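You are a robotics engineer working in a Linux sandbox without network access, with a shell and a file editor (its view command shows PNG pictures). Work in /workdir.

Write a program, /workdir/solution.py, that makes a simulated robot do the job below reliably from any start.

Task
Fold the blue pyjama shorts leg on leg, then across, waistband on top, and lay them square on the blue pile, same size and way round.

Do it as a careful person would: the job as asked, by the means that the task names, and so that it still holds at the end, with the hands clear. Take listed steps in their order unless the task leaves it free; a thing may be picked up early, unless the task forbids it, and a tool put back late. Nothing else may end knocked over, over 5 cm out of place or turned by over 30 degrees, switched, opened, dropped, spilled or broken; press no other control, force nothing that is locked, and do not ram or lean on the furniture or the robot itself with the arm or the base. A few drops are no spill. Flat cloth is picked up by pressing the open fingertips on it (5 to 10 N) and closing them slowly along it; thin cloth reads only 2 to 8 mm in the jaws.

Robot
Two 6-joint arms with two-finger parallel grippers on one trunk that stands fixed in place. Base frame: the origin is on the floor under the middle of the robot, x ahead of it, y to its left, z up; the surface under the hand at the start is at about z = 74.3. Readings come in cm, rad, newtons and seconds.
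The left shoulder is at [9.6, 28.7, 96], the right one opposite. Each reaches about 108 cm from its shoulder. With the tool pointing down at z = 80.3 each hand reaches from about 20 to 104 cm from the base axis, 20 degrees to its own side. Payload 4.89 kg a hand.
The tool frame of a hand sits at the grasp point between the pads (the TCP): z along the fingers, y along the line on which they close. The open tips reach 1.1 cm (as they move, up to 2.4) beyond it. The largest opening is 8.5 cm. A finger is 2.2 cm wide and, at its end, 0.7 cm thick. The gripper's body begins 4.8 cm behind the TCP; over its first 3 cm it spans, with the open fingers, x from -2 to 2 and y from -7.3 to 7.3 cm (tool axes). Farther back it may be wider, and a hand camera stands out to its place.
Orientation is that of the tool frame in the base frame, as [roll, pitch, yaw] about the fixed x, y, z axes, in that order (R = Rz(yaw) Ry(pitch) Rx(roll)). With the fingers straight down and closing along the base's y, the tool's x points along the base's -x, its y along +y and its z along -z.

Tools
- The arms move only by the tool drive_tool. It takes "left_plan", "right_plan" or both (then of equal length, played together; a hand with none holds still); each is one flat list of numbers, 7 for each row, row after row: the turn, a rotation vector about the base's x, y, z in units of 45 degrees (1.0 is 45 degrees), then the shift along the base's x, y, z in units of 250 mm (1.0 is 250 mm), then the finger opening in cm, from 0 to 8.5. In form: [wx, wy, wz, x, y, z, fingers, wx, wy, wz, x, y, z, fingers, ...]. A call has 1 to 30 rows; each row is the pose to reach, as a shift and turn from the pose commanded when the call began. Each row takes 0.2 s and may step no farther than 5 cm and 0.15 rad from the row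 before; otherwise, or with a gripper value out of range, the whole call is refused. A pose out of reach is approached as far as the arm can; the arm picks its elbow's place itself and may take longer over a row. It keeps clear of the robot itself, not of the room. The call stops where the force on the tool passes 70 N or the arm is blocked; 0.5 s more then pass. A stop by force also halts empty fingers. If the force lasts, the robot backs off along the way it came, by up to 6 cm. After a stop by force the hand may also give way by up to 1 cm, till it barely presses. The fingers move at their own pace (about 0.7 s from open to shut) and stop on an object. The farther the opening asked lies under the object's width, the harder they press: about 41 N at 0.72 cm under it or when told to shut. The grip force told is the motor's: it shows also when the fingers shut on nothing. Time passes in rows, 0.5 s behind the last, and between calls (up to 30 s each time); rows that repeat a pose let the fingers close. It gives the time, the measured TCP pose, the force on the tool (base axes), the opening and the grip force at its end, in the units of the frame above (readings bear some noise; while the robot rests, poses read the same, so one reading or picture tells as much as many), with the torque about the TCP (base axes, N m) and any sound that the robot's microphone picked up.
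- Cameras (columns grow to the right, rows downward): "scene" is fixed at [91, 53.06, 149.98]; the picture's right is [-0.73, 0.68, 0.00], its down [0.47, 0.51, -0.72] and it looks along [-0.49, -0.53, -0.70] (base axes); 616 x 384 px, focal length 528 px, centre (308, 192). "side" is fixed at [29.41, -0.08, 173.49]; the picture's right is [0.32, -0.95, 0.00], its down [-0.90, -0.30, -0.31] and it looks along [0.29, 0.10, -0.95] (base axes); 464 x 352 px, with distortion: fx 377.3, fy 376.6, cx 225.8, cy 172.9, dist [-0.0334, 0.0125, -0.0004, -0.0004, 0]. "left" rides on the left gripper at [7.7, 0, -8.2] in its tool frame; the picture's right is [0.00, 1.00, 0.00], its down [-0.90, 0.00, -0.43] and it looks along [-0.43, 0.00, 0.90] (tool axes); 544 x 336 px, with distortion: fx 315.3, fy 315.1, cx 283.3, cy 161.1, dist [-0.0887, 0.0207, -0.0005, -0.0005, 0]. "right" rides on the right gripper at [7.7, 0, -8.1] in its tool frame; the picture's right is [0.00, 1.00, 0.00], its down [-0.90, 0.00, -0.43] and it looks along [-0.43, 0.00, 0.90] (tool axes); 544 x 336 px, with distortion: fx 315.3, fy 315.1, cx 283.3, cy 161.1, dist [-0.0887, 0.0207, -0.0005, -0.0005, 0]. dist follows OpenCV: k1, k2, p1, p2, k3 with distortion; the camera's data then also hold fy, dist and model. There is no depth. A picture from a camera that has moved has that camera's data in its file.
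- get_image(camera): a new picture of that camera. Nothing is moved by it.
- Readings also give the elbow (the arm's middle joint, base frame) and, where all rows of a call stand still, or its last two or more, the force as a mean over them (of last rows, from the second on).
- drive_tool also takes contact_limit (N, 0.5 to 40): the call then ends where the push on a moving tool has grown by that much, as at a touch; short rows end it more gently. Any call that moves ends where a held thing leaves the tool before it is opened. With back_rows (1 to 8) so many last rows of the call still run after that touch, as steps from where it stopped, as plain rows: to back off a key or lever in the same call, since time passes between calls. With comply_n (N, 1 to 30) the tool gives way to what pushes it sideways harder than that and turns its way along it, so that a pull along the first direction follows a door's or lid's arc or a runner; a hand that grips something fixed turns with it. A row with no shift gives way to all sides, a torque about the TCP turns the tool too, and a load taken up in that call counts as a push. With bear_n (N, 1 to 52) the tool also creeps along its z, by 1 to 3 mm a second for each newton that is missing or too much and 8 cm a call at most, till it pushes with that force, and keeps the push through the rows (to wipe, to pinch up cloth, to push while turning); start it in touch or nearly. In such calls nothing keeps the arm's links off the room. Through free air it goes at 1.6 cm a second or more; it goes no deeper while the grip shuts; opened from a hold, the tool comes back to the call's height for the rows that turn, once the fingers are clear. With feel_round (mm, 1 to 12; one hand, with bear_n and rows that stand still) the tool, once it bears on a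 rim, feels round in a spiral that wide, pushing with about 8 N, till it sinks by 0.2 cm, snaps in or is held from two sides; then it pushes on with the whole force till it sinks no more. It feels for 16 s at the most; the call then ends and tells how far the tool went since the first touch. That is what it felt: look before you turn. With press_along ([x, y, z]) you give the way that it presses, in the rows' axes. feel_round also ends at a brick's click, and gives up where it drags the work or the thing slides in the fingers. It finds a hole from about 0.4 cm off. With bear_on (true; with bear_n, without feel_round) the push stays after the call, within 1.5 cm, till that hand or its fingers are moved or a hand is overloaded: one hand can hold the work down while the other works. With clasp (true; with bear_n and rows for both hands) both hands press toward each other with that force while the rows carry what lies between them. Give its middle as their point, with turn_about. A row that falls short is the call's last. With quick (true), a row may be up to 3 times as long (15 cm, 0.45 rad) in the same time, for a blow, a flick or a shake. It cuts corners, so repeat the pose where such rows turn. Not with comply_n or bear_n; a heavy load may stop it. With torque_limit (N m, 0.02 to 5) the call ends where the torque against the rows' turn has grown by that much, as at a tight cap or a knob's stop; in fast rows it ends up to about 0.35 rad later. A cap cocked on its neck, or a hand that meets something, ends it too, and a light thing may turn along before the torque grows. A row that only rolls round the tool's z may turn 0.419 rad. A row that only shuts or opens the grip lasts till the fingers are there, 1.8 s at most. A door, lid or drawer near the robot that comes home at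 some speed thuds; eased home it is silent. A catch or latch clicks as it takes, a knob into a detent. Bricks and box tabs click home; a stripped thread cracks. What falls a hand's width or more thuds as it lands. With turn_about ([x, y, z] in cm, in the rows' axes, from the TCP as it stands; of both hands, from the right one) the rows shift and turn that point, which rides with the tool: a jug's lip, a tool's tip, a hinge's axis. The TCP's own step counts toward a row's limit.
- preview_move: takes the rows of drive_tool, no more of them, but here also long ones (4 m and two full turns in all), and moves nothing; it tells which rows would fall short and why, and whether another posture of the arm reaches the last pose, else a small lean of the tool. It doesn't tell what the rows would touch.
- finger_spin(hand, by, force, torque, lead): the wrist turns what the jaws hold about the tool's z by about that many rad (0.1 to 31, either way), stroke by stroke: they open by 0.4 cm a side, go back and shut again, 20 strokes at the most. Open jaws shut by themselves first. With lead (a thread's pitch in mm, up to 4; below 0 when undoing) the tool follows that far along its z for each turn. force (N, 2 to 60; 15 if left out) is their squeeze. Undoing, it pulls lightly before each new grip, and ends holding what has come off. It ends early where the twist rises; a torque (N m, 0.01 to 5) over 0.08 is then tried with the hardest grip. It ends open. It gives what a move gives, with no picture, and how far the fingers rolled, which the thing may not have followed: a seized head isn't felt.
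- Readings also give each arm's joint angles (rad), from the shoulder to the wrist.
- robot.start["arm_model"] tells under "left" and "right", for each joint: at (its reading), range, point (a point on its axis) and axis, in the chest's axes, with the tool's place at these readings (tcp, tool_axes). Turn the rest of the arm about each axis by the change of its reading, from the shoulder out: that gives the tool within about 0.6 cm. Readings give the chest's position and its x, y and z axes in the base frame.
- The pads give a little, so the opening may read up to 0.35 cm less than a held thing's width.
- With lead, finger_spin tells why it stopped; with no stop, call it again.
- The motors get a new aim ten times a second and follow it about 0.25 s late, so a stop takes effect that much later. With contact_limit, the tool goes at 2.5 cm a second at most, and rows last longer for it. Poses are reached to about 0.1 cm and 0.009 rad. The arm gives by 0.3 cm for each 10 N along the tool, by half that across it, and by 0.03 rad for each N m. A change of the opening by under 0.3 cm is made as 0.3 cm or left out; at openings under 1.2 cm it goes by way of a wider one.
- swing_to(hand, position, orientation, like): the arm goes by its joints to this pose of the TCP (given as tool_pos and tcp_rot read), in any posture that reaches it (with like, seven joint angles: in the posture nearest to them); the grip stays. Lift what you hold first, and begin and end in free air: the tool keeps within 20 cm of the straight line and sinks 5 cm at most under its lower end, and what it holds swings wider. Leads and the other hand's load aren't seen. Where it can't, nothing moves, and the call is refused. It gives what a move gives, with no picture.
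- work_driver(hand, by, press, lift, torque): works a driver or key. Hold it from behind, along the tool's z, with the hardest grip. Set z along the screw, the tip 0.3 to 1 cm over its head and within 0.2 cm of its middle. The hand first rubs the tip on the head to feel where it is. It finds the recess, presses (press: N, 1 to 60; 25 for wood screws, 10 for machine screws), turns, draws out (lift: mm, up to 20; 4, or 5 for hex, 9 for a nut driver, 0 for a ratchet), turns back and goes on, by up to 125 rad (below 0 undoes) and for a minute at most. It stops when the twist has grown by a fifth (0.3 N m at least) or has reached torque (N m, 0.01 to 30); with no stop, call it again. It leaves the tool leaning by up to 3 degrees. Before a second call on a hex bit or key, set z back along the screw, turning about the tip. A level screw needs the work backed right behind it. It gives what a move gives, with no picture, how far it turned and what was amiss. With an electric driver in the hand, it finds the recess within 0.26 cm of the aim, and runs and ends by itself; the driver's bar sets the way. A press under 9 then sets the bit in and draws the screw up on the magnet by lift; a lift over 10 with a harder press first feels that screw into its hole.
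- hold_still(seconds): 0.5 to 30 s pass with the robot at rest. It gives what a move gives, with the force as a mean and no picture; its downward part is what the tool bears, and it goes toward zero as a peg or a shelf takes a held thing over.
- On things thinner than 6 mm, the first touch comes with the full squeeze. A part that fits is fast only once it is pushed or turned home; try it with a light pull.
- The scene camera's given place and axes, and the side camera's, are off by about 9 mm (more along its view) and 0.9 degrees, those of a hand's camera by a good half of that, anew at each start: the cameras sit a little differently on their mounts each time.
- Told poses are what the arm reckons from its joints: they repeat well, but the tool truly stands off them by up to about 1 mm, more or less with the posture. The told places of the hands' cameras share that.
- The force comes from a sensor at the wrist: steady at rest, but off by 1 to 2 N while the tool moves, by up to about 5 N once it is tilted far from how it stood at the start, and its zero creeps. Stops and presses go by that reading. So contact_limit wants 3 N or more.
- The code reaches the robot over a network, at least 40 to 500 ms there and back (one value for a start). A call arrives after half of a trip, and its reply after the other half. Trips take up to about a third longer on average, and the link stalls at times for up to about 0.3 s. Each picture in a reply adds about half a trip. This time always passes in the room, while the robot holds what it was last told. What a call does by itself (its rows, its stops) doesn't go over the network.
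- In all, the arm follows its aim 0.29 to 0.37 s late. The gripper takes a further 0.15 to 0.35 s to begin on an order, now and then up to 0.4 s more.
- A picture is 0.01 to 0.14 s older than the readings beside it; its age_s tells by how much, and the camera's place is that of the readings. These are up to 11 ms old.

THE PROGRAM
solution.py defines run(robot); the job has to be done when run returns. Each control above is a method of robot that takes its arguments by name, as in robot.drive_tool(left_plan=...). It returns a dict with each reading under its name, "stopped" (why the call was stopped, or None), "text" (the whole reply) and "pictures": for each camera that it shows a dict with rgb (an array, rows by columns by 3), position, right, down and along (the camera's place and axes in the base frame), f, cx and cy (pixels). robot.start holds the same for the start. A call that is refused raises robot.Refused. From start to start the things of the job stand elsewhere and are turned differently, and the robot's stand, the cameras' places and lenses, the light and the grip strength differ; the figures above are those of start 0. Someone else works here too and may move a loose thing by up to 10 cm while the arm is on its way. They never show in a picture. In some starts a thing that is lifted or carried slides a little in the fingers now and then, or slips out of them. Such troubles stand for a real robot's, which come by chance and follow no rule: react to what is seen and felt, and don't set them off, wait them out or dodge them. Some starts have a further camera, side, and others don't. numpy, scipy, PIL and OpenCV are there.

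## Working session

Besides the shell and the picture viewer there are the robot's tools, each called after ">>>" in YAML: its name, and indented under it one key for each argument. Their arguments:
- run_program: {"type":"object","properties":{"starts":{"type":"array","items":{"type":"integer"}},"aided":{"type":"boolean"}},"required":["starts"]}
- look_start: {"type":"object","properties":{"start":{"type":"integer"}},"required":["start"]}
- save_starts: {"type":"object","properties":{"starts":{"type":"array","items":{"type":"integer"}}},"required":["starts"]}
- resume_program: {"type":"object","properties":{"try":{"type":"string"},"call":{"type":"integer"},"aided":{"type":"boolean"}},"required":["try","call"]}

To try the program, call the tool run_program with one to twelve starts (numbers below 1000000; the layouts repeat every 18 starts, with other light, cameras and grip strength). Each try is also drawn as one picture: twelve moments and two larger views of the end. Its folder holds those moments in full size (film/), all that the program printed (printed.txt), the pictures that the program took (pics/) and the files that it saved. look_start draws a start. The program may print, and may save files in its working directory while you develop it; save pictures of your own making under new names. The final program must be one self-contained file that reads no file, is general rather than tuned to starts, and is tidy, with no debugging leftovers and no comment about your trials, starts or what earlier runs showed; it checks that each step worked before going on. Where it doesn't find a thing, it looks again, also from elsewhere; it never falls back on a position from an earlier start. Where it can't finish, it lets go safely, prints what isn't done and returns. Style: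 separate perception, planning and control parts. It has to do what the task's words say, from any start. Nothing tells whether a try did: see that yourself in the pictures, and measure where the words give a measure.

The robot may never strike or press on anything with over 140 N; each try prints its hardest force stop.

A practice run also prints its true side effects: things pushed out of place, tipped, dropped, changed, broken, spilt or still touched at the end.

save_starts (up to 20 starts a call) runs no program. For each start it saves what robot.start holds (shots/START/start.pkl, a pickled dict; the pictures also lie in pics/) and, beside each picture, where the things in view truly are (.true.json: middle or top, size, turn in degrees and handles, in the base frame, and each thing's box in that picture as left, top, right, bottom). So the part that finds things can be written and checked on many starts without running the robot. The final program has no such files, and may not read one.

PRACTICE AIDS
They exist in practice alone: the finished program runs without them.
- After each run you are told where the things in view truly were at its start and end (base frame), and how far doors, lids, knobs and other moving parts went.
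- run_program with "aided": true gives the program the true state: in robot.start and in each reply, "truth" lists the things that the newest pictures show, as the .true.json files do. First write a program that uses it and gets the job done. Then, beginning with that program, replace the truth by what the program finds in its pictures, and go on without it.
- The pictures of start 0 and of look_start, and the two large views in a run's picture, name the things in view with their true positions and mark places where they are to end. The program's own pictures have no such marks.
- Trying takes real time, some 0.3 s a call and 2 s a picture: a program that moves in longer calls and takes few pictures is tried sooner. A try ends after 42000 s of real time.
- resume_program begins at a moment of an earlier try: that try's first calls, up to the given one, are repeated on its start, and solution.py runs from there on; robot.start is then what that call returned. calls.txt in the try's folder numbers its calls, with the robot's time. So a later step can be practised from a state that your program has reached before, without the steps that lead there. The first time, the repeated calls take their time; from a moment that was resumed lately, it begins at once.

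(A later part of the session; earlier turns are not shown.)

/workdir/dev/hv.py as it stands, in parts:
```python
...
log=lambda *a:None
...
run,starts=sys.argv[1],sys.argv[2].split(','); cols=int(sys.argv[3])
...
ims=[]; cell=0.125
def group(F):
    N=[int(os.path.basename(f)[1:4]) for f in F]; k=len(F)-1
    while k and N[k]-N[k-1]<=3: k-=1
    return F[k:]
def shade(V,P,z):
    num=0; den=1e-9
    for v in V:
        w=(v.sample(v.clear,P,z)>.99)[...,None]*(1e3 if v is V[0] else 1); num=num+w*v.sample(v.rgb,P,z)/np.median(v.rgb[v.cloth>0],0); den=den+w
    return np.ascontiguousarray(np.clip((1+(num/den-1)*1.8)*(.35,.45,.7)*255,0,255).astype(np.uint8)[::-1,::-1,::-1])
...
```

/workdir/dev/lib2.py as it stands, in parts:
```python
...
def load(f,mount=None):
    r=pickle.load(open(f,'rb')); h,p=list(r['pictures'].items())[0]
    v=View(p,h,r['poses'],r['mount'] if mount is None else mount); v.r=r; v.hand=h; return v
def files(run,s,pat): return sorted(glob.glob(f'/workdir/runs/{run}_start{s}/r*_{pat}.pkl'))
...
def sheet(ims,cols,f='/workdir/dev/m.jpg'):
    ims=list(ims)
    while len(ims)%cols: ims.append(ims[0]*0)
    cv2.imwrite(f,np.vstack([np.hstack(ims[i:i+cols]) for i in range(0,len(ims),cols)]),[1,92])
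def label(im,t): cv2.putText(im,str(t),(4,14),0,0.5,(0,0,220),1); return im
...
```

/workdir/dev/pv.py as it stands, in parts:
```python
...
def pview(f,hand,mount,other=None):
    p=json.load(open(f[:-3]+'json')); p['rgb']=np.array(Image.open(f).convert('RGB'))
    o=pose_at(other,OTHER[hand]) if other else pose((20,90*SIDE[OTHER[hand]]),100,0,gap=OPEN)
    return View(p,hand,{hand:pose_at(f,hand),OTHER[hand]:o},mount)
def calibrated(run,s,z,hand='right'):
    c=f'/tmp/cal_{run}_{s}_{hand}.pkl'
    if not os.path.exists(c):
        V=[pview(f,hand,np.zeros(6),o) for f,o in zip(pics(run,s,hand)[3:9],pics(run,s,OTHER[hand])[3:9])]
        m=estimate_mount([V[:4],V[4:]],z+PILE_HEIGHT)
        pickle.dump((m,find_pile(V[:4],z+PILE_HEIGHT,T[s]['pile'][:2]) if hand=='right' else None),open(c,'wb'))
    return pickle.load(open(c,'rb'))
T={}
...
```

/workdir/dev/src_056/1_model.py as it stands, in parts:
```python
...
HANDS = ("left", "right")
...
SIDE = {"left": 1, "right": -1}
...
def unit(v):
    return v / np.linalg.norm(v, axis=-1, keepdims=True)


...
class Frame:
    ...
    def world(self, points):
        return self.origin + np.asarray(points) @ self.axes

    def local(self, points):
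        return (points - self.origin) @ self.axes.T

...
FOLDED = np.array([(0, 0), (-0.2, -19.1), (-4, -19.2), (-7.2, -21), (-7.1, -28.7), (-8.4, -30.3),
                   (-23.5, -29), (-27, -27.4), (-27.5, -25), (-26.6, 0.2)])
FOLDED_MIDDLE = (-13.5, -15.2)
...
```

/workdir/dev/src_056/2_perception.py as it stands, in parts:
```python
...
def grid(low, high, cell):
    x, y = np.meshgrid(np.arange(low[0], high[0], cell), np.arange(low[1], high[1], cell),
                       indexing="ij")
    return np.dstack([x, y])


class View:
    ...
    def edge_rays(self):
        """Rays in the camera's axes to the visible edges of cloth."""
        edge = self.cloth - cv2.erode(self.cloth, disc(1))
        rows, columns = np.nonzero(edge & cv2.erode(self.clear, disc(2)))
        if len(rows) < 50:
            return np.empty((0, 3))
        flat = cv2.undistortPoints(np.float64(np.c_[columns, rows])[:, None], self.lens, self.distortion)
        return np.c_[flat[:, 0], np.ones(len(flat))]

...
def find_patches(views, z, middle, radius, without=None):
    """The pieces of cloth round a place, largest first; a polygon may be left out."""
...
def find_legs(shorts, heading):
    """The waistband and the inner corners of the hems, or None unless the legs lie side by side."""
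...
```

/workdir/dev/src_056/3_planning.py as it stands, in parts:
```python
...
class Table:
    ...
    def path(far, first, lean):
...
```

>>> run_program:
  starts: [1136,1140,1142,1145,1147,1149,1150,1151,1156,1164,1172,1185]

```text
start 1136: the program ran to its end; ended at 375 s after 201 calls; force stops 0; side effects: none; picture: runs/061_start1136/film.png
truly, at the start (base frame, cm): blue pyjama shorts middle [44.9, -0.8, 75.9], its own corners (two of the hem, then the upper outer ends) [[47.2, 7.0, 73.5], [49.1, -10.6, 73.5], [44.4, 0.2, 75.4], [47.3, 1.4, 76.1]], the middle of its top edge [48.5, 6.6, 75.8], 21% lying open; folded pyjama shorts middle [58.6, -39.9, 75.7], turned -78.0 degrees; folded pyjama shorts middle [57.0, -39.7, 74.1], turned -80.0 degrees
truly, at the end (base frame, cm): blue pyjama shorts middle [56.8, -38.1, 77.5], its own corners (two of the hem, then the upper outer ends) [[68.8, -50.7, 77.2], [66.7, -52.4, 78.0], [71.6, -40.4, 79.1], [71.1, -38.8, 76.8]], the middle of its top edge [68.5, -22.6, 78.1], 32% lying open; folded pyjama shorts middle [58.6, -39.9, 75.7], turned -78.0 degrees; folded pyjama shorts middle [57.0, -39.7, 74.1], turned -80.0 degrees
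Done: the shorts lie folded on the pile.

start 1140: the program ran to its end; ended at 333 s after 191 calls; force stops 0; side effects: none; picture: runs/061_start1140/film.png
truly, at the start (base frame, cm): blue pyjama shorts middle [67.6, -5.0, 75.7], its own corners (two of the hem, then the upper outer ends) [[71.8, 1.9, 73.2], [69.1, -15.5, 73.2], [67.3, -3.9, 75.1], [70.5, -3.5, 75.8]], the middle of its top edge [73.0, 1.2, 75.5], 21% lying open; folded pyjama shorts middle [74.5, -47.4, 75.5], turned -77.0 degrees; folded pyjama shorts middle [72.6, -47.0, 73.8], turned -80.0 degrees
truly, at the end (base frame, cm): blue pyjama shorts middle [72.6, -46.6, 77.2], its own corners (two of the hem, then the upper outer ends) [[82.4, -57.5, 76.7], [81.2, -58.4, 76.9], [86.9, -48.6, 79.3], [88.4, -47.8, 76.4]], the middle of its top edge [84.3, -31.7, 77.7], 30% lying open; folded pyjama shorts middle [74.5, -47.4, 75.5], turned -77.0 degrees; folded pyjama shorts middle [72.6, -47.0, 73.8], turned -80.0 degrees
Done: the shorts lie folded on the pile.

start 1142: the program ran to its end; ended at 352 s after 180 calls; force stops 0; side effects: none; picture: runs/061_start1142/film.png
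truly, at the start (base frame, cm): blue pyjama shorts middle [60.2, 6.2, 76.7], its own corners (two of the hem, then the upper outer ends) [[61.1, 14.2, 74.2], [66.0, -2.7, 74.2], [59.5, 7.1, 76.2], [62.2, 8.8, 76.9]], the middle of its top edge [62.5, 14.1, 76.5], 21% lying open; folded pyjama shorts middle [76.3, -35.8, 76.5], turned -78.0 degrees; folded pyjama shorts middle [74.4, -36.0, 74.9], turned -80.0 degrees
truly, at the end (base frame, cm): blue pyjama shorts middle [74.7, -33.9, 78.3], its own corners (two of the hem, then the upper outer ends) [[84.5, -46.4, 80.1], [83.8, -48.1, 78.3], [89.8, -36.5, 79.3], [90.5, -35.4, 77.5]], the middle of its top edge [86.8, -18.7, 77.9], 30% lying open; folded pyjama shorts middle [76.3, -35.8, 76.5], turned -78.0 degrees; folded pyjama shorts middle [74.4, -36.0, 74.9], turned -80.0 degrees
Done: the shorts lie folded on the pile.

start 1145: the program ran to its end; ended at 354 s after 192 calls; force stops 0; side effects: none; picture: runs/061_start1145/film.png
truly, at the start (base frame, cm): blue pyjama shorts middle [63.8, 4.4, 76.3], its own corners (two of the hem, then the upper outer ends) [[67.4, 11.7, 73.8], [66.2, -5.9, 73.8], [63.4, 5.6, 75.7], [66.5, 6.2, 76.4]], the middle of its top edge [68.6, 11.1, 76.1], 21% lying open; folded pyjama shorts middle [73.5, -29.9, 76.1], turned -89.0 degrees; folded pyjama shorts middle [71.6, -30.2, 74.4], turned -91.0 degrees
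truly, at the end (base frame, cm): blue pyjama shorts middle [71.8, -28.1, 77.8], its own corners (two of the hem, then the upper outer ends) [[76.2, -41.9, 78.5], [77.8, -43.4, 77.0], [85.3, -34.4, 77.3], [87.0, -31.3, 77.0]], the middle of its top edge [86.6, -15.8, 77.8], 30% lying open; folded pyjama shorts middle [73.5, -29.9, 76.1], turned -89.0 degrees; folded pyjama shorts middle [71.6, -30.2, 74.4], turned -91.0 degrees
Done: the shorts lie folded on the pile.

start 1147: the program ran to its end; ended at 361 s after 195 calls; force stops 0; side effects: none; picture: runs/061_start1147/film.png
truly, at the start (base frame, cm): blue pyjama shorts middle [43.0, 5.4, 75.8], its own corners (two of the hem, then the upper outer ends) [[45.9, 13.0, 73.3], [46.4, -4.6, 73.3], [42.6, 6.5, 75.3], [45.6, 7.4, 76.0]], the middle of its top edge [47.2, 12.5, 75.6], 21% lying open; folded pyjama shorts middle [49.0, -33.8, 75.6], turned -83.0 degrees; folded pyjama shorts middle [47.2, -33.7, 73.9], turned -86.0 degrees
truly, at the end (base frame, cm): blue pyjama shorts middle [46.9, -32.2, 77.3], its own corners (two of the hem, then the upper outer ends) [[55.6, -47.4, 77.0], [52.8, -46.8, 76.7], [62.2, -35.7, 78.4], [62.8, -34.6, 76.7]], the middle of its top edge [60.9, -17.3, 77.4], 31% lying open; folded pyjama shorts middle [49.0, -33.8, 75.6], turned -83.0 degrees; folded pyjama shorts middle [47.2, -33.7, 73.9], turned -86.0 degrees
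Done: the shorts lie folded on the pile.

start 1149: the program ran to its end; ended at 341 s after 186 calls; force stops 0; side effects: none; picture: runs/061_start1149/film.png
truly, at the start (base frame, cm): blue pyjama shorts middle [56.0, 6.6, 76.9], its own corners (two of the hem, then the upper outer ends) [[60.3, 13.4, 74.5], [57.4, -3.9, 74.5], [55.8, 7.7, 76.4], [58.9, 8.1, 77.1]], the middle of its top edge [61.5, 12.7, 76.8], 21% lying open; folded pyjama shorts middle [64.6, -38.2, 76.7], turned -74.0 degrees; folded pyjama shorts middle [62.6, -37.9, 75.1], turned -76.0 degrees
truly, at the end (base frame, cm): blue pyjama shorts middle [62.6, -36.6, 78.5], its own corners (two of the hem, then the upper outer ends) [[75.0, -50.4, 78.3], [70.2, -49.9, 77.8], [77.2, -36.8, 79.8], [78.2, -35.8, 77.4]], the middle of its top edge [72.8, -19.3, 78.2], 31% lying open; folded pyjama shorts middle [64.4, -38.3, 76.7], turned -74.0 degrees; folded pyjama shorts middle [62.5, -38.0, 75.1], turned -76.0 degrees
Done: the shorts lie folded on the pile.

start 1150: the program ran to its end; ended at 2537 s after 1007 calls; force stops 0; side effects: none; picture: runs/061_start1150/film.png
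truly, at the start (base frame, cm): blue pyjama shorts middle [60.5, 29.5, 76.2], its own corners (two of the hem, then the upper outer ends) [[63.9, 36.9, 73.7], [63.2, 19.3, 73.7], [60.1, 30.7, 75.7], [63.2, 31.4, 76.4]], the middle of its top edge [65.2, 36.3, 76.0], 21% lying open; folded pyjama shorts middle [70.8, -6.1, 76.0], turned -104.0 degrees; folded pyjama shorts middle [69.5, -4.9, 74.3], turned -106.0 degrees
truly, at the end (base frame, cm): blue pyjama shorts middle [54.8, 43.9, 75.0], its own corners (two of the hem, then the upper outer ends) [[63.9, 69.6, 74.0], [47.3, 23.9, 74.2], [50.6, 21.4, 75.3], [75.0, 44.9, 74.7]], the middle of its top edge [62.2, 32.3, 74.5], 43% lying open; folded pyjama shorts middle [70.9, -6.3, 76.0], turned -102.0 degrees; folded pyjama shorts middle [69.4, -5.0, 74.3], turned -105.0 degrees
Beginning again, because there is no cloth in the right hand.
Beginning again, because leg does not lie neatly on leg.
Beginning again, because the arms have no room for the next move.
Beginning again, because the shorts would not spread.
Beginning again, because the shorts would not lie flat.
Beginning again, because the shorts would not lie flat.
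Not done: the shorts do not lie folded on the pile, because there is no cloth in the left hand.

start 1151: the program ran to its end; ended at 395 s after 190 calls; force stops 0; side effects: none; picture: runs/061_start1151/film.png
truly, at the start (base frame, cm): blue pyjama shorts middle [74.1, 1.3, 76.8], its own corners (two of the hem, then the upper outer ends) [[78.1, 8.3, 74.3], [75.7, -9.2, 74.3], [73.8, 2.4, 76.2], [76.9, 2.8, 76.9]], the middle of its top edge [79.3, 7.6, 76.6], 21% lying open; folded pyjama shorts middle [80.2, -40.3, 76.6], turned -98.0 degrees; folded pyjama shorts middle [78.2, -39.8, 74.9], turned -101.0 degrees
truly, at the end (base frame, cm): blue pyjama shorts middle [77.5, -38.1, 78.4], its own corners (two of the hem, then the upper outer ends) [[82.3, -54.0, 78.3], [80.9, -54.0, 77.5], [91.4, -45.4, 78.0], [90.5, -41.8, 77.5]], the middle of its top edge [93.4, -27.2, 78.4], 31% lying open; folded pyjama shorts middle [80.2, -40.3, 76.6], turned -98.0 degrees; folded pyjama shorts middle [78.2, -39.8, 74.9], turned -101.0 degrees
Done: the shorts lie folded on the pile.

start 1156: the program ran to its end; ended at 347 s after 187 calls; force stops 0; side effects: none; picture: runs/061_start1156/film.png
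truly, at the start (base frame, cm): blue pyjama shorts middle [72.8, 13.1, 76.6], its own corners (two of the hem, then the upper outer ends) [[75.2, 20.8, 74.1], [76.9, 3.3, 74.1], [72.3, 14.1, 76.1], [75.2, 15.3, 76.8]], the middle of its top edge [76.5, 20.5, 76.4], 21% lying open; folded pyjama shorts middle [81.9, -30.1, 76.4], turned -74.0 degrees; folded pyjama shorts middle [79.8, -29.6, 74.8], turned -77.0 degrees
truly, at the end (base frame, cm): blue pyjama shorts middle [80.3, -28.4, 78.2], its own corners (two of the hem, then the upper outer ends) [[90.2, -40.0, 78.1], [91.6, -42.6, 78.0], [94.8, -30.9, 79.7], [96.2, -27.9, 77.3]], the middle of its top edge [92.6, -14.0, 79.0], 31% lying open; folded pyjama shorts middle [81.9, -30.1, 76.4], turned -74.0 degrees; folded pyjama shorts middle [79.8, -29.6, 74.8], turned -77.0 degrees
Done: the shorts lie folded on the pile.

start 1164: the program ran to its end; ended at 830 s after 438 calls; force stops 0; side effects: none; picture: runs/061_start1164/film.png
truly, at the start (base frame, cm): blue pyjama shorts middle [72.2, 4.9, 76.2], its own corners (two of the hem, then the upper outer ends) [[76.2, 11.9, 73.7], [73.9, -5.6, 73.7], [71.9, 6.0, 75.7], [75.0, 6.4, 76.4]], the middle of its top edge [77.4, 11.2, 76.0], 21% lying open; folded pyjama shorts middle [81.1, -31.4, 76.0], turned -84.0 degrees; folded pyjama shorts middle [79.2, -31.8, 74.4], turned -87.0 degrees
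truly, at the end (base frame, cm): blue pyjama shorts middle [79.0, -29.3, 77.9], its own corners (two of the hem, then the upper outer ends) [[88.7, -41.7, 77.8], [88.0, -44.3, 77.3], [93.1, -33.3, 78.4], [92.7, -33.0, 76.9]], the middle of its top edge [91.8, -15.9, 77.0], 30% lying open; folded pyjama shorts middle [81.1, -31.4, 76.0], turned -84.0 degrees; folded pyjama shorts middle [79.2, -31.8, 74.4], turned -87.0 degrees
Beginning again, because leg does not lie neatly on leg.
Beginning again, because the shorts would not spread.
Done: the shorts lie folded on the pile.

start 1172: the program ran to its end; ended at 333 s after 183 calls; force stops 0; side effects: none; picture: runs/061_start1172/film.png
truly, at the start (base frame, cm): blue pyjama shorts middle [44.9, -0.8, 75.9], its own corners (two of the hem, then the upper outer ends) [[47.2, 7.0, 73.5], [49.1, -10.6, 73.5], [44.4, 0.2, 75.4], [47.3, 1.4, 76.1]], the middle of its top edge [48.5, 6.6, 75.8], 21% lying open; folded pyjama shorts middle [58.6, -39.9, 75.7], turned -78.0 degrees; folded pyjama shorts middle [57.0, -39.7, 74.1], turned -80.0 degrees
truly, at the end (base frame, cm): blue pyjama shorts middle [57.1, -38.1, 77.5], its own corners (two of the hem, then the upper outer ends) [[67.6, -50.0, 77.2], [66.6, -51.7, 76.9], [71.9, -40.3, 78.2], [72.9, -39.2, 76.9]], the middle of its top edge [68.3, -23.2, 76.8], 30% lying open; folded pyjama shorts middle [58.6, -39.9, 75.7], turned -78.0 degrees; folded pyjama shorts middle [57.0, -39.7, 74.1], turned -80.0 degrees
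Done: the shorts lie folded on the pile.

start 1185: the program ran to its end; ended at 365 s after 198 calls; force stops 0; side effects: none; picture: runs/061_start1185/film.png
truly, at the start (base frame, cm): blue pyjama shorts middle [56.0, 6.6, 76.9], its own corners (two of the hem, then the upper outer ends) [[60.3, 13.4, 74.5], [57.4, -3.9, 74.5], [55.8, 7.7, 76.4], [58.9, 8.1, 77.1]], the middle of its top edge [61.5, 12.7, 76.8], 21% lying open; folded pyjama shorts middle [64.6, -38.2, 76.7], turned -74.0 degrees; folded pyjama shorts middle [62.6, -37.9, 75.1], turned -76.0 degrees
truly, at the end (base frame, cm): blue pyjama shorts middle [62.5, -36.7, 78.4], its own corners (two of the hem, then the upper outer ends) [[72.8, -50.5, 78.6], [73.4, -51.6, 77.7], [77.2, -37.5, 79.5], [78.0, -35.0, 78.6]], the middle of its top edge [72.7, -20.2, 78.7], 31% lying open; folded pyjama shorts middle [64.6, -38.2, 76.7], turned -74.0 degrees; folded pyjama shorts middle [62.6, -37.9, 75.1], turned -76.0 degrees
Done: the shorts lie folded on the pile.
```

```bash
cd /workdir/dev; cat >> truth.txt <<'EOF'
1136 [56.8, -38.1, 77.5] [[68.8, -50.7, 77.2], [66.7, -52.4, 78.0], [71.6, -40.4, 79.1], [71.1, -38.8, 76.8]] [68.5, -22.6, 78.1] [58.6, -39.9, 75.7] -78
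1140 [72.6, -46.6, 77.2] [[82.4, -57.5, 76.7], [81.2, -58.4, 76.9], [86.9, -48.6, 79.3], [88.4, -47.8, 76.4]] [84.3, -31.7, 77.7] [74.5, -47.4, 75.5] -77
1142 [74.7, -33.9, 78.3] [[84.5, -46.4, 80.1], [83.8, -48.1, 78.3], [89.8, -36.5, 79.3], [90.5, -35.4, 77.5]] [86.8, -18.7, 77.9] [76.3, -35.8, 76.5] -78
1145 [71.8, -28.1, 77.8] [[76.2, -41.9, 78.5], [77.8, -43.4, 77.0], [85.3, -34.4, 77.3], [87.0, -31.3, 77.0]] [86.6, -15.8, 77.8] [73.5, -29.9, 76.1] -89
1147 [46.9, -32.2, 77.3] [[55.6, -47.4, 77.0], [52.8, -46.8, 76.7], [62.2, -35.7, 78.4], [62.8, -34.6, 76.7]] [60.9, -17.3, 77.4] [49.0, -33.8, 75.6] -83
1149 [62.6, -36.6, 78.5] [[75.0, -50.4, 78.3], [70.2, -49.9, 77.8], [77.2, -36.8, 79.8], [78.2, -35.8, 77.4]] [72.8, -19.3, 78.2] [64.4, -38.3, 76.7] -74
1150 [54.8, 43.9, 75.0] [[63.9, 69.6, 74.0], [47.3, 23.9, 74.2], [50.6, 21.4, 75.3], [75.0, 44.9, 74.7]] [62.2, 32.3, 74.5] [70.8, -6.1, 76.0] -104
1151 [77.5, -38.1, 78.4] [[82.3, -54.0, 78.3], [80.9, -54.0, 77.5], [91.4, -45.4, 78.0], [90.5, -41.8, 77.5]] [93.4, -27.2, 78.4] [80.2, -40.3, 76.6] -98
1156 [80.3, -28.4, 78.2] [[90.2, -40.0, 78.1], [91.6, -42.6, 78.0], [94.8, -30.9, 79.7], [96.2, -27.9, 77.3]] [92.6, -14.0, 79.0] [81.9, -30.1, 76.4] -74
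1164 [79.0, -29.3, 77.9] [[88.7, -41.7, 77.8], [88.0, -44.3, 77.3], [93.1, -33.3, 78.4], [92.7, -33.0, 76.9]] [91.8, -15.9, 77.0] [81.1, -31.4, 76.0] -84
1172 [57.1, -38.1, 77.5] [[67.6, -50.0, 77.2], [66.6, -51.7, 76.9], [71.9, -40.3, 78.2], [72.9, -39.2, 76.9]] [68.3, -23.2, 76.8] [58.6, -39.9, 75.7] -78
1185 [62.5, -36.7, 78.4] [[72.8, -50.5, 78.6], [73.4, -51.6, 77.7], [77.2, -37.5, 79.5], [78.0, -35.0, 78.6]] [72.7, -20.2, 78.7] [64.6, -38.2, 76.7] -74
EOF
python pv.py 061 1136,1140,1142,1145,1147,1149,1151,1156,1164,1172,1185 4 0.09
```

```text
1136 pile err [0.05 0.  ] 0.2 own [[-5.8, -28.2], [-8.2, -29.5], [-0.9, -18.8], [-1.1, -17.1]] neck [-0.2 -0.7] z [4.  4.8 5.8 3.5]
1140 pile err [ 0.05 -0.1 ] 0.0 own [[-8.1, -27.0], [-9.5, -27.6], [-1.7, -19.4], [-0.1, -18.9]] neck [-0.5 -2.3] z [3.7 3.9 6.2 3.4]
1142 pile err [0.05 0.1 ] 0.1 own [[-7.7, -27.7], [-8.7, -29.2], [-0.4, -19.1], [0.5, -18.2]] neck [ 0.4 -1.1] z [6.  4.2 5.2 3.5]
1145 pile err [-0.05 -0.1 ] -0.0 own [[-10.9, -27.4], [-9.4, -29.0], [-1.7, -20.1], [0.1, -17.0]] neck [-0.1 -1.5] z [4.9 3.4 3.7 3.4]
1147 pile err [-0.05  0.  ] -0.5 own [[-8.4, -29.8], [-11.1, -28.9], [-0.5, -18.9], [0.2, -17.9]] neck [ 0.3 -0.5] z [3.9 3.6 5.3 3.6]
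1149 pile err [0.25 0.  ] -0.0 own [[-6.9, -30.1], [-11.3, -28.3], [-1.0, -17.6], [0.2, -16.9]] neck [-0.4  0.4] z [4.  3.5 5.5 3.2]
1151 pile err [ 0.05 -0.2 ] -0.4 own [[-9.4, -28.5], [-10.8, -28.7], [-1.6, -18.7], [-3.1, -15.3]] neck [-2.3 -0.4] z [4.2 3.4 3.9 3.4]
1156 pile err [0.05 0.1 ] -0.6 own [[-8.1, -27.3], [-7.5, -30.2], [-1.3, -19.8], [0.9, -17.2]] neck [ 1.1 -2.9] z [4.1 4.  5.8 3.3]
1164 pile err [-0.05 -0.1 ] -0.2 own [[-6.9, -26.4], [-7.9, -28.9], [-1.7, -18.5], [-2.1, -18.1]] neck [-1.2 -1. ] z [4.2 3.8 4.9 3.4]
1172 pile err [0.05 0.  ] 0.3 own [[-6.9, -27.3], [-8.2, -28.8], [-0.6, -18.8], [0.6, -17.9]] neck [-0.5 -1.3] z [4.  3.7 5.  3.7]
1185 pile err [-0.05  0.  ] -0.1 own [[-8.9, -29.6], [-8.6, -30.8], [-1.1, -18.3], [0.4, -16.1]] neck [-0.7 -0.4] z [4.3 3.5 5.2 4.3]
```

View /workdir/dev/m.jpg

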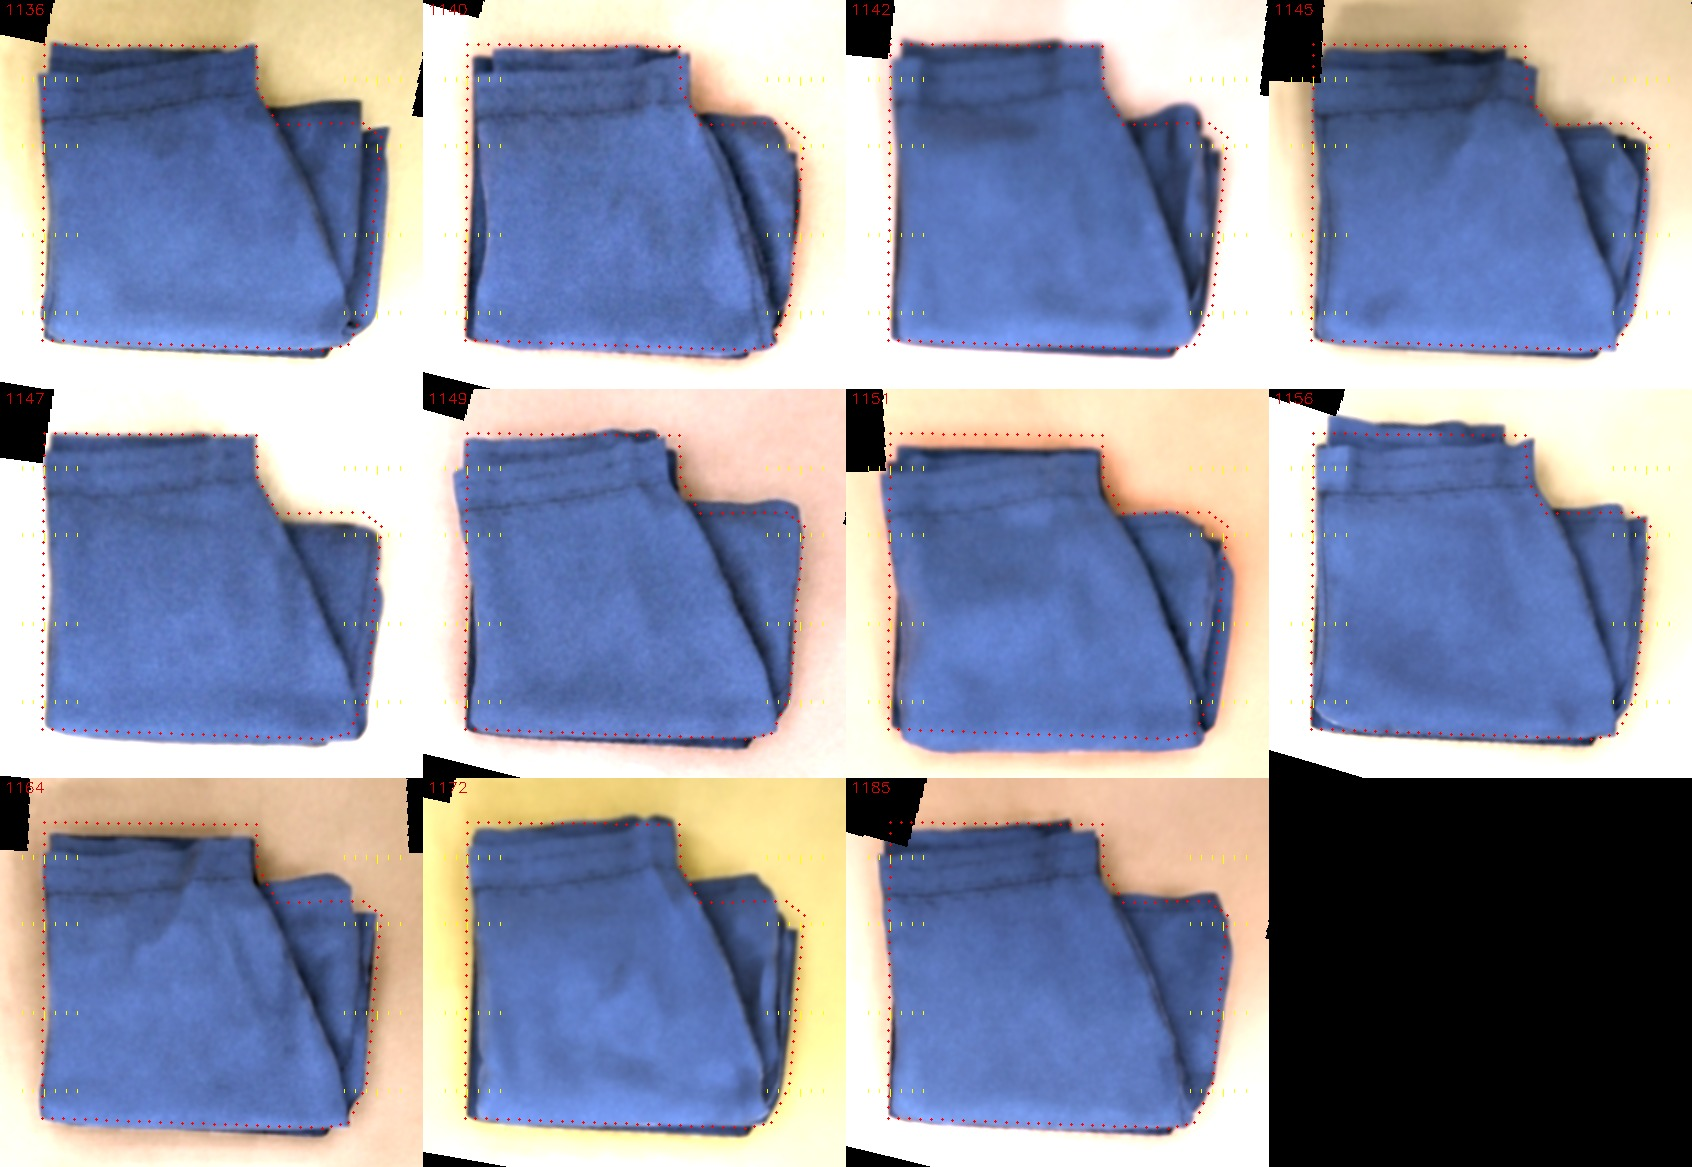

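```bash
cd /workdir/dev; cat > fv.py <<'EOF'
# fv.py run start cols [from to]: all high left-camera views, ortho
from pv import *
s=starts[0]; z=T[s]['pile'][2]-2.45; m,_=calibrated(run,s,z,'left'); ims=[]
allp=sorted(glob.glob(f'/workdir/runs/{run}_start{s}/pics/*.png'),key=lambda f:int(os.path.basename(f).split('_')[0])); allp=[f for f in allp if int(os.path.basename(f).split('_')[0])]
calls=[l.split() for l in open(f'/workdir/runs/{run}_start{s}/calls.txt') if 'get_image' in l]; print(len(allp),len(calls))
lo,hi=(float(x) for x in sys.argv[4:6]); c=T[s]['pile'][:2]+(-12,42); last=-9
for f,k in zip(allp,calls):
    if 'left' in f and lo<float(k[1])<hi and json.load(open(f[:-3]+'json'))['position'][2]>z+50:
        if int(k[0])-last>2: ims.append(label(shade([pview(f,'left',m)],grid(c-(40,42),c+(40,42),float(sys.argv[6])),z+.6),f'{k[0]} {float(k[1]):.0f}s'))
        last=int(k[0])
sheet(ims,cols); print(len(ims))
EOF
python fv.py 061 1150 8 42 2600 0.42
```

```text
164 164
33
```

View /workdir/dev/m.jpg

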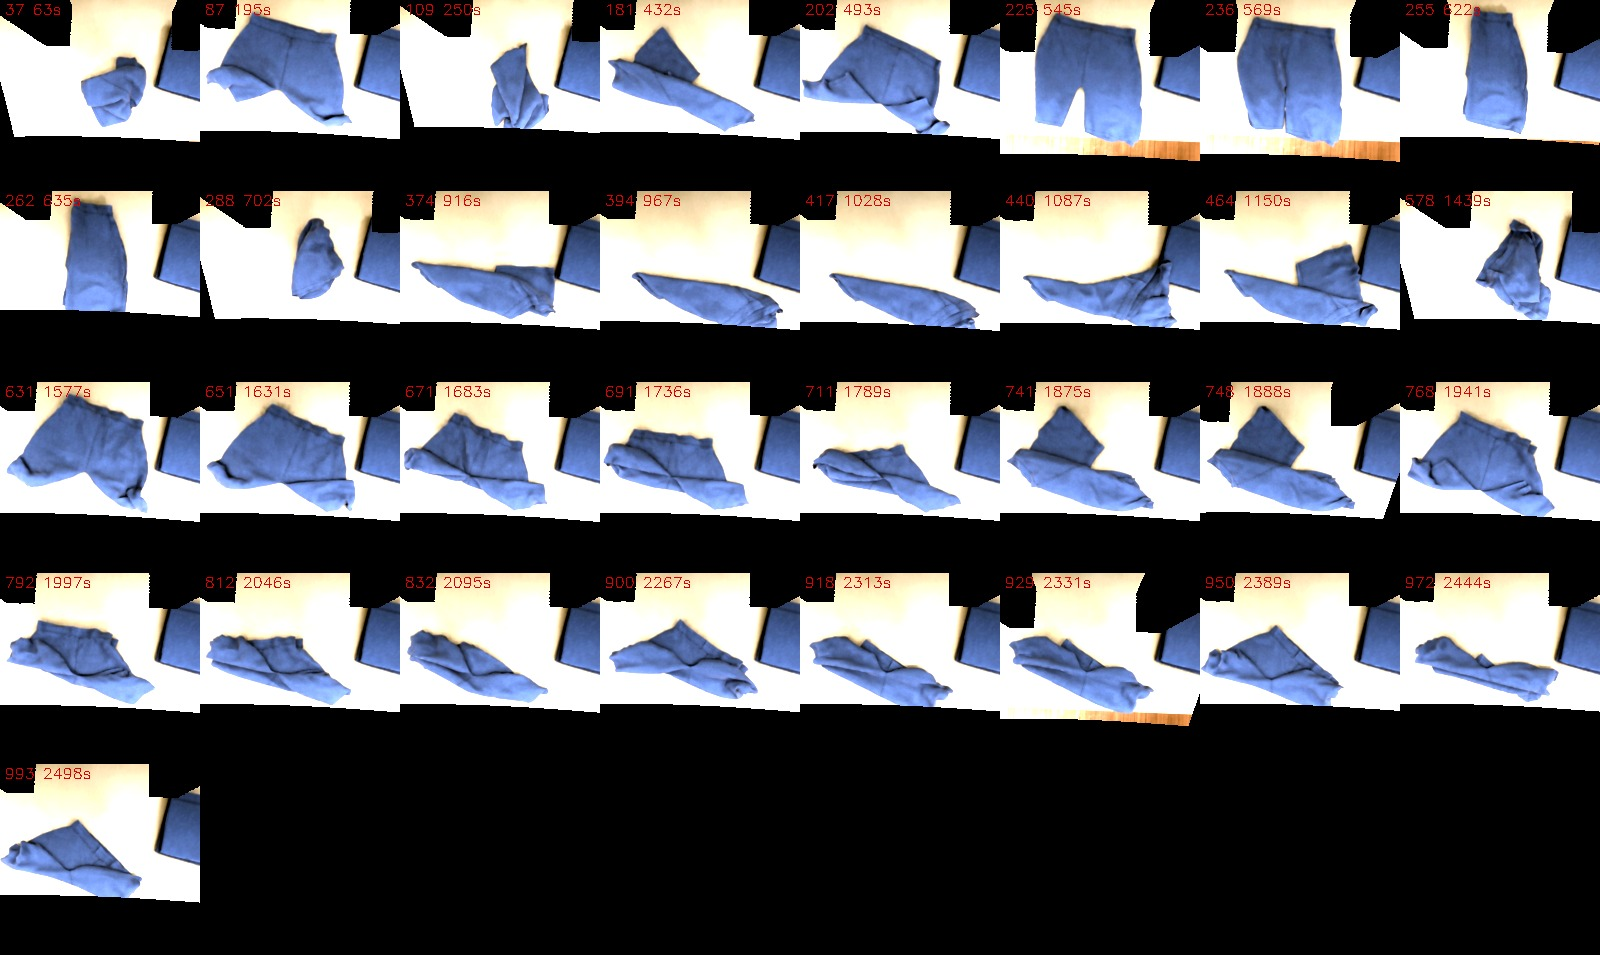

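```bash
cd /workdir/dev; python fv.py 061 1150 4 490 625 0.21; cp m.jpg m1.jpg; python fv.py 061 1164 4 100 300 0.21; cp m.jpg m2.jpg; python fv.py 061 1164 8 280 900 0.42; python - <<'EOF'
import cv2,numpy as np
I=[cv2.imread(f) for f in ('m1.jpg','m2.jpg','m.jpg')]; I[1]=I[1][:I[0].shape[0]]
cv2.imwrite('m.jpg',np.vstack([i[:,:1600] for i in I]))
EOF
```

```text
164 164
4
70 70
5
70 70
5
```

View /workdir/dev/m.jpg

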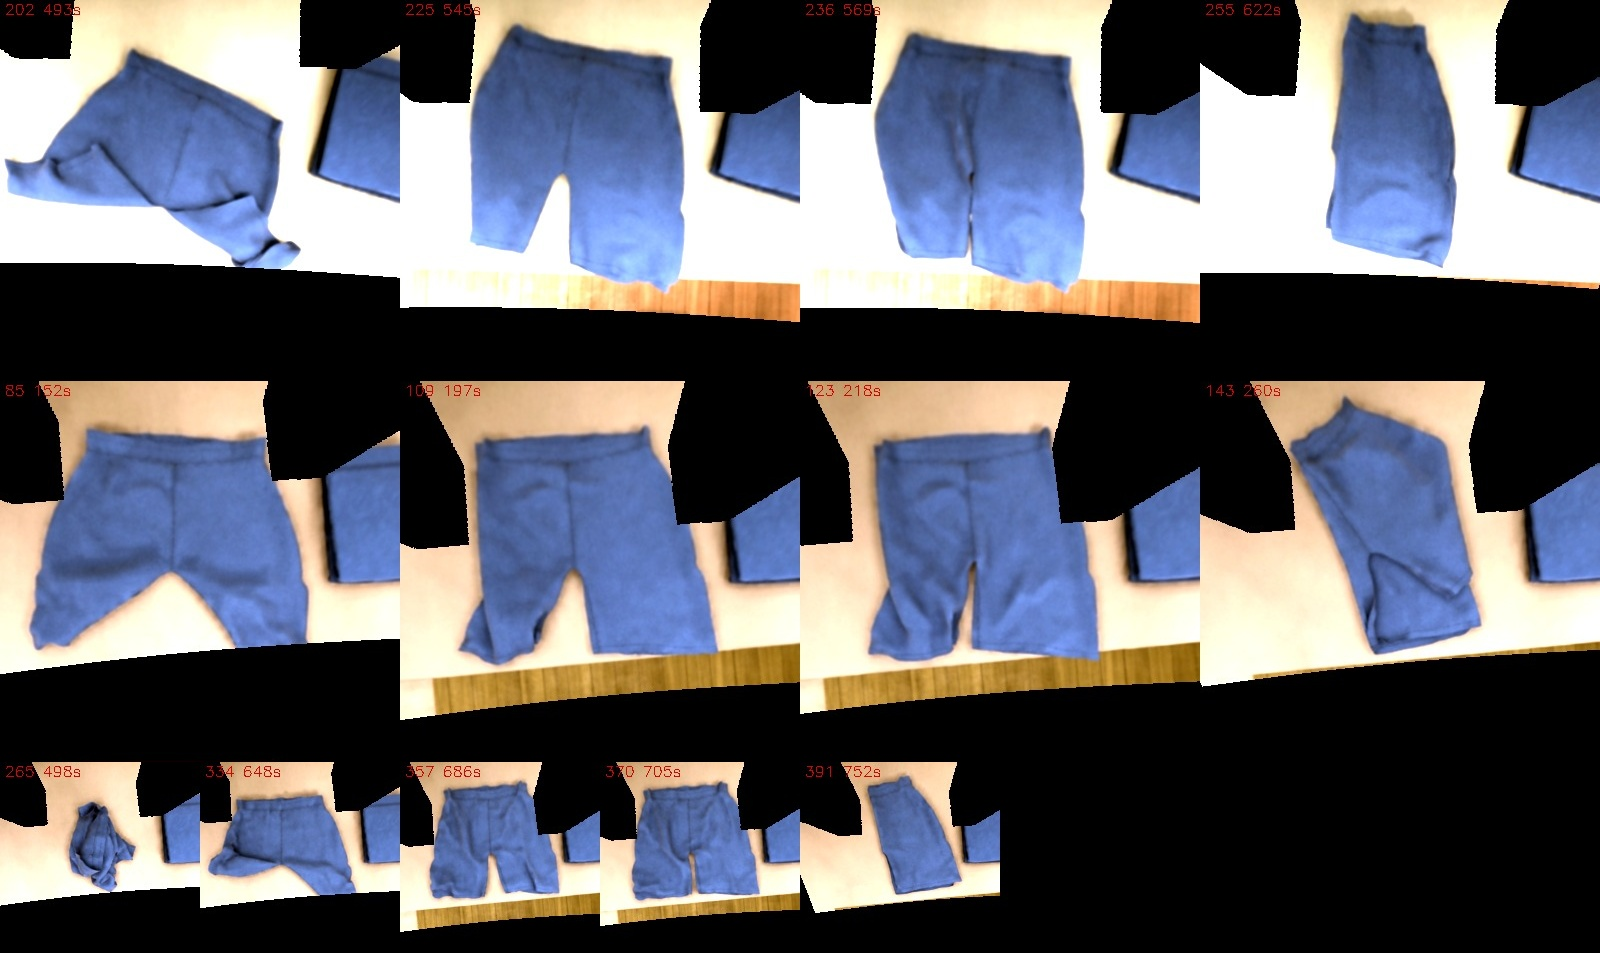

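```bash
cd /workdir/dev; cat > t39.py <<'EOF'
import sys; sys.argv=['','053','all','1']
from pv import *
rows=[]
def measure(name,s,V,pile,z,ok):
    p=find_patches(V,z+.5,V[0].eye[:2],(70,70),without=pile.world(FOLDED+2.5*unit(FOLDED-FOLDED_MIDDLE)))[0]; L=find_legs(p,0)
    if not L: return
    w,tips=L; a,c=w.local(p.points).T; m=w.local((tips['left']+tips['right'])/2)[1]
    ar=[round(((a<-30)&(SIDE[h]*(c-m)>0)).sum()*.04) for h in HANDS]; wd=[round(((abs(a+38)<2)&(SIDE[h]*(c-m)>0)).sum()*.01,1) for h in HANDS]
    rows.append((min(ar),name,s,int(s)%18,round(p.area),ar,wd,ok))
for run in ('039','043','044','045','053'):
  for d in sorted(glob.glob(f'/workdir/runs/{run}_*')):
    s=d.split('start')[1]; H=files(run,s,'right_halve')
    if not H: continue
    j=job(run,s); txt=open(d+'/log.txt').read().split('# halving')[1:]; txt=[t for t in txt if '# halved' in t]
    if len(txt)!=len(H): continue
    for h,t in zip(H,txt):
        F=[f for f in files(run,s,'left_legs') if f<h]
        if F: measure(run,s,[load(f) for f in group(F)],j.pile,j.table.z,'neatly' not in t)
for run in ('056','061'):
  for d in sorted(glob.glob(f'/workdir/runs/{run}_*')):
    s=d.split('start')[1]; z=T[s]['pile'][2]-2.45; m,_=calibrated(run,s,z,'left'); pile=calibrated(run,s,z)[1]
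    allp=[f for f in sorted(glob.glob(d+'/pics/*.png'),key=lambda f:int(os.path.basename(f).split('_')[0])) if int(os.path.basename(f).split('_')[0])]
    calls=[int(l.split()[0]) for l in open(d+'/calls.txt') if 'get_image' in l]; G=[]; last=-9
    for f,k in zip(allp,calls):
        if 'left' in f and k>45 and json.load(open(f[:-3]+'json'))['position'][2]>z+50:
            if k-last>2: G.append([])
            G[-1].append(f); last=k
    for i,ok in {'1150':[(4,False)],'1164':[(-8,False),(-3,True)]}.get(s,[(-3,True)]):
        measure(run,s,[pview(f,'left',m) for f in G[i]],pile,z,ok)
print(len(rows),'rejected',[r[1:3] for r in rows if not r[-1]])
for r in sorted(rows)[:22]: print(*r[1:])
print('median',np.median([r[0] for r in rows]))
EOF
time python t39.py | sed 's/np.float64//g'
```

```text
80 rejected [('039', '1043'), ('061', '1150'), ('061', '1164')]
044 1078 16 1709 [183, 214] [(12.2), (16.2)] True
044 1066 4 1926 [252, 219] [(21.0), (16.4)] True
061 1150 16 1877 [219, 386] [(14.0), (24.4)] False
039 1043 17 1773 [310, 223] [(23.0), (15.6)] False
045 2027 11 1734 [366, 226] [(22.8), (14.5)] True
045 2020 4 1858 [344, 235] [(23.5), (15.9)] True
039 1026 0 1723 [280, 240] [(21.1), (20.0)] True
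039 1043 17 1736 [260, 240] [(18.8), (15.7)] True
039 1029 3 1835 [312, 242] [(22.3), (16.0)] True
039 1042 16 1884 [243, 327] [(16.9), (24.8)] True
039 1030 4 1887 [342, 252] [(24.5), (17.2)] True
043 1056 12 1857 [322, 254] [(23.5), (18.5)] True
039 1032 6 1812 [256, 312] [(19.2), (19.7)] True
039 1038 12 1950 [265, 343] [(20.9), (25.1)] True
056 1116 0 1783 [344, 267] [(21.5), (19.2)] True
045 2033 17 1931 [270, 421] [(19.7), (25.1)] True
044 1050 6 1799 [330, 271] [(22.0), (16.8)] True
053 2047 13 1886 [271, 397] [(17.5), (24.5)] True
039 1039 13 1933 [328, 273] [(20.8), (17.5)] True
039 1040 14 1876 [279, 274] [(19.5), (18.0)] True
044 1096 16 1950 [284, 278] [(23.3), (23.9)] True
061 1140 6 1895 [385, 279] [(23.5), (19.8)] True
median 309.5
real	0m18.560s
user	0m17.237s
sys	0m1.660s
```

```bash
cd /workdir; cmp solution.py runs/061_start1185/solution.py && cmp solution.py runs/056_start1116/solution.py && echo "solution.py is the tested version"; grep -nE "open\(|pickle|truth|imwrite|sleep|(^|[^.])log\(" solution.py; grep -n "print(" solution.py; grep -niE "#.*(start|trial|run |layout)" solution.py
```

```text
solution.py is the tested version
1081:            print(f"Looking again, because {setback}.")
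1098:                print(f"Beginning again, because {setback}.")
1430:        print(f"Not done: the shorts do not lie folded on the pile, because {setback}.")
1433:        print("Done: the shorts lie folded on the pile.")
```

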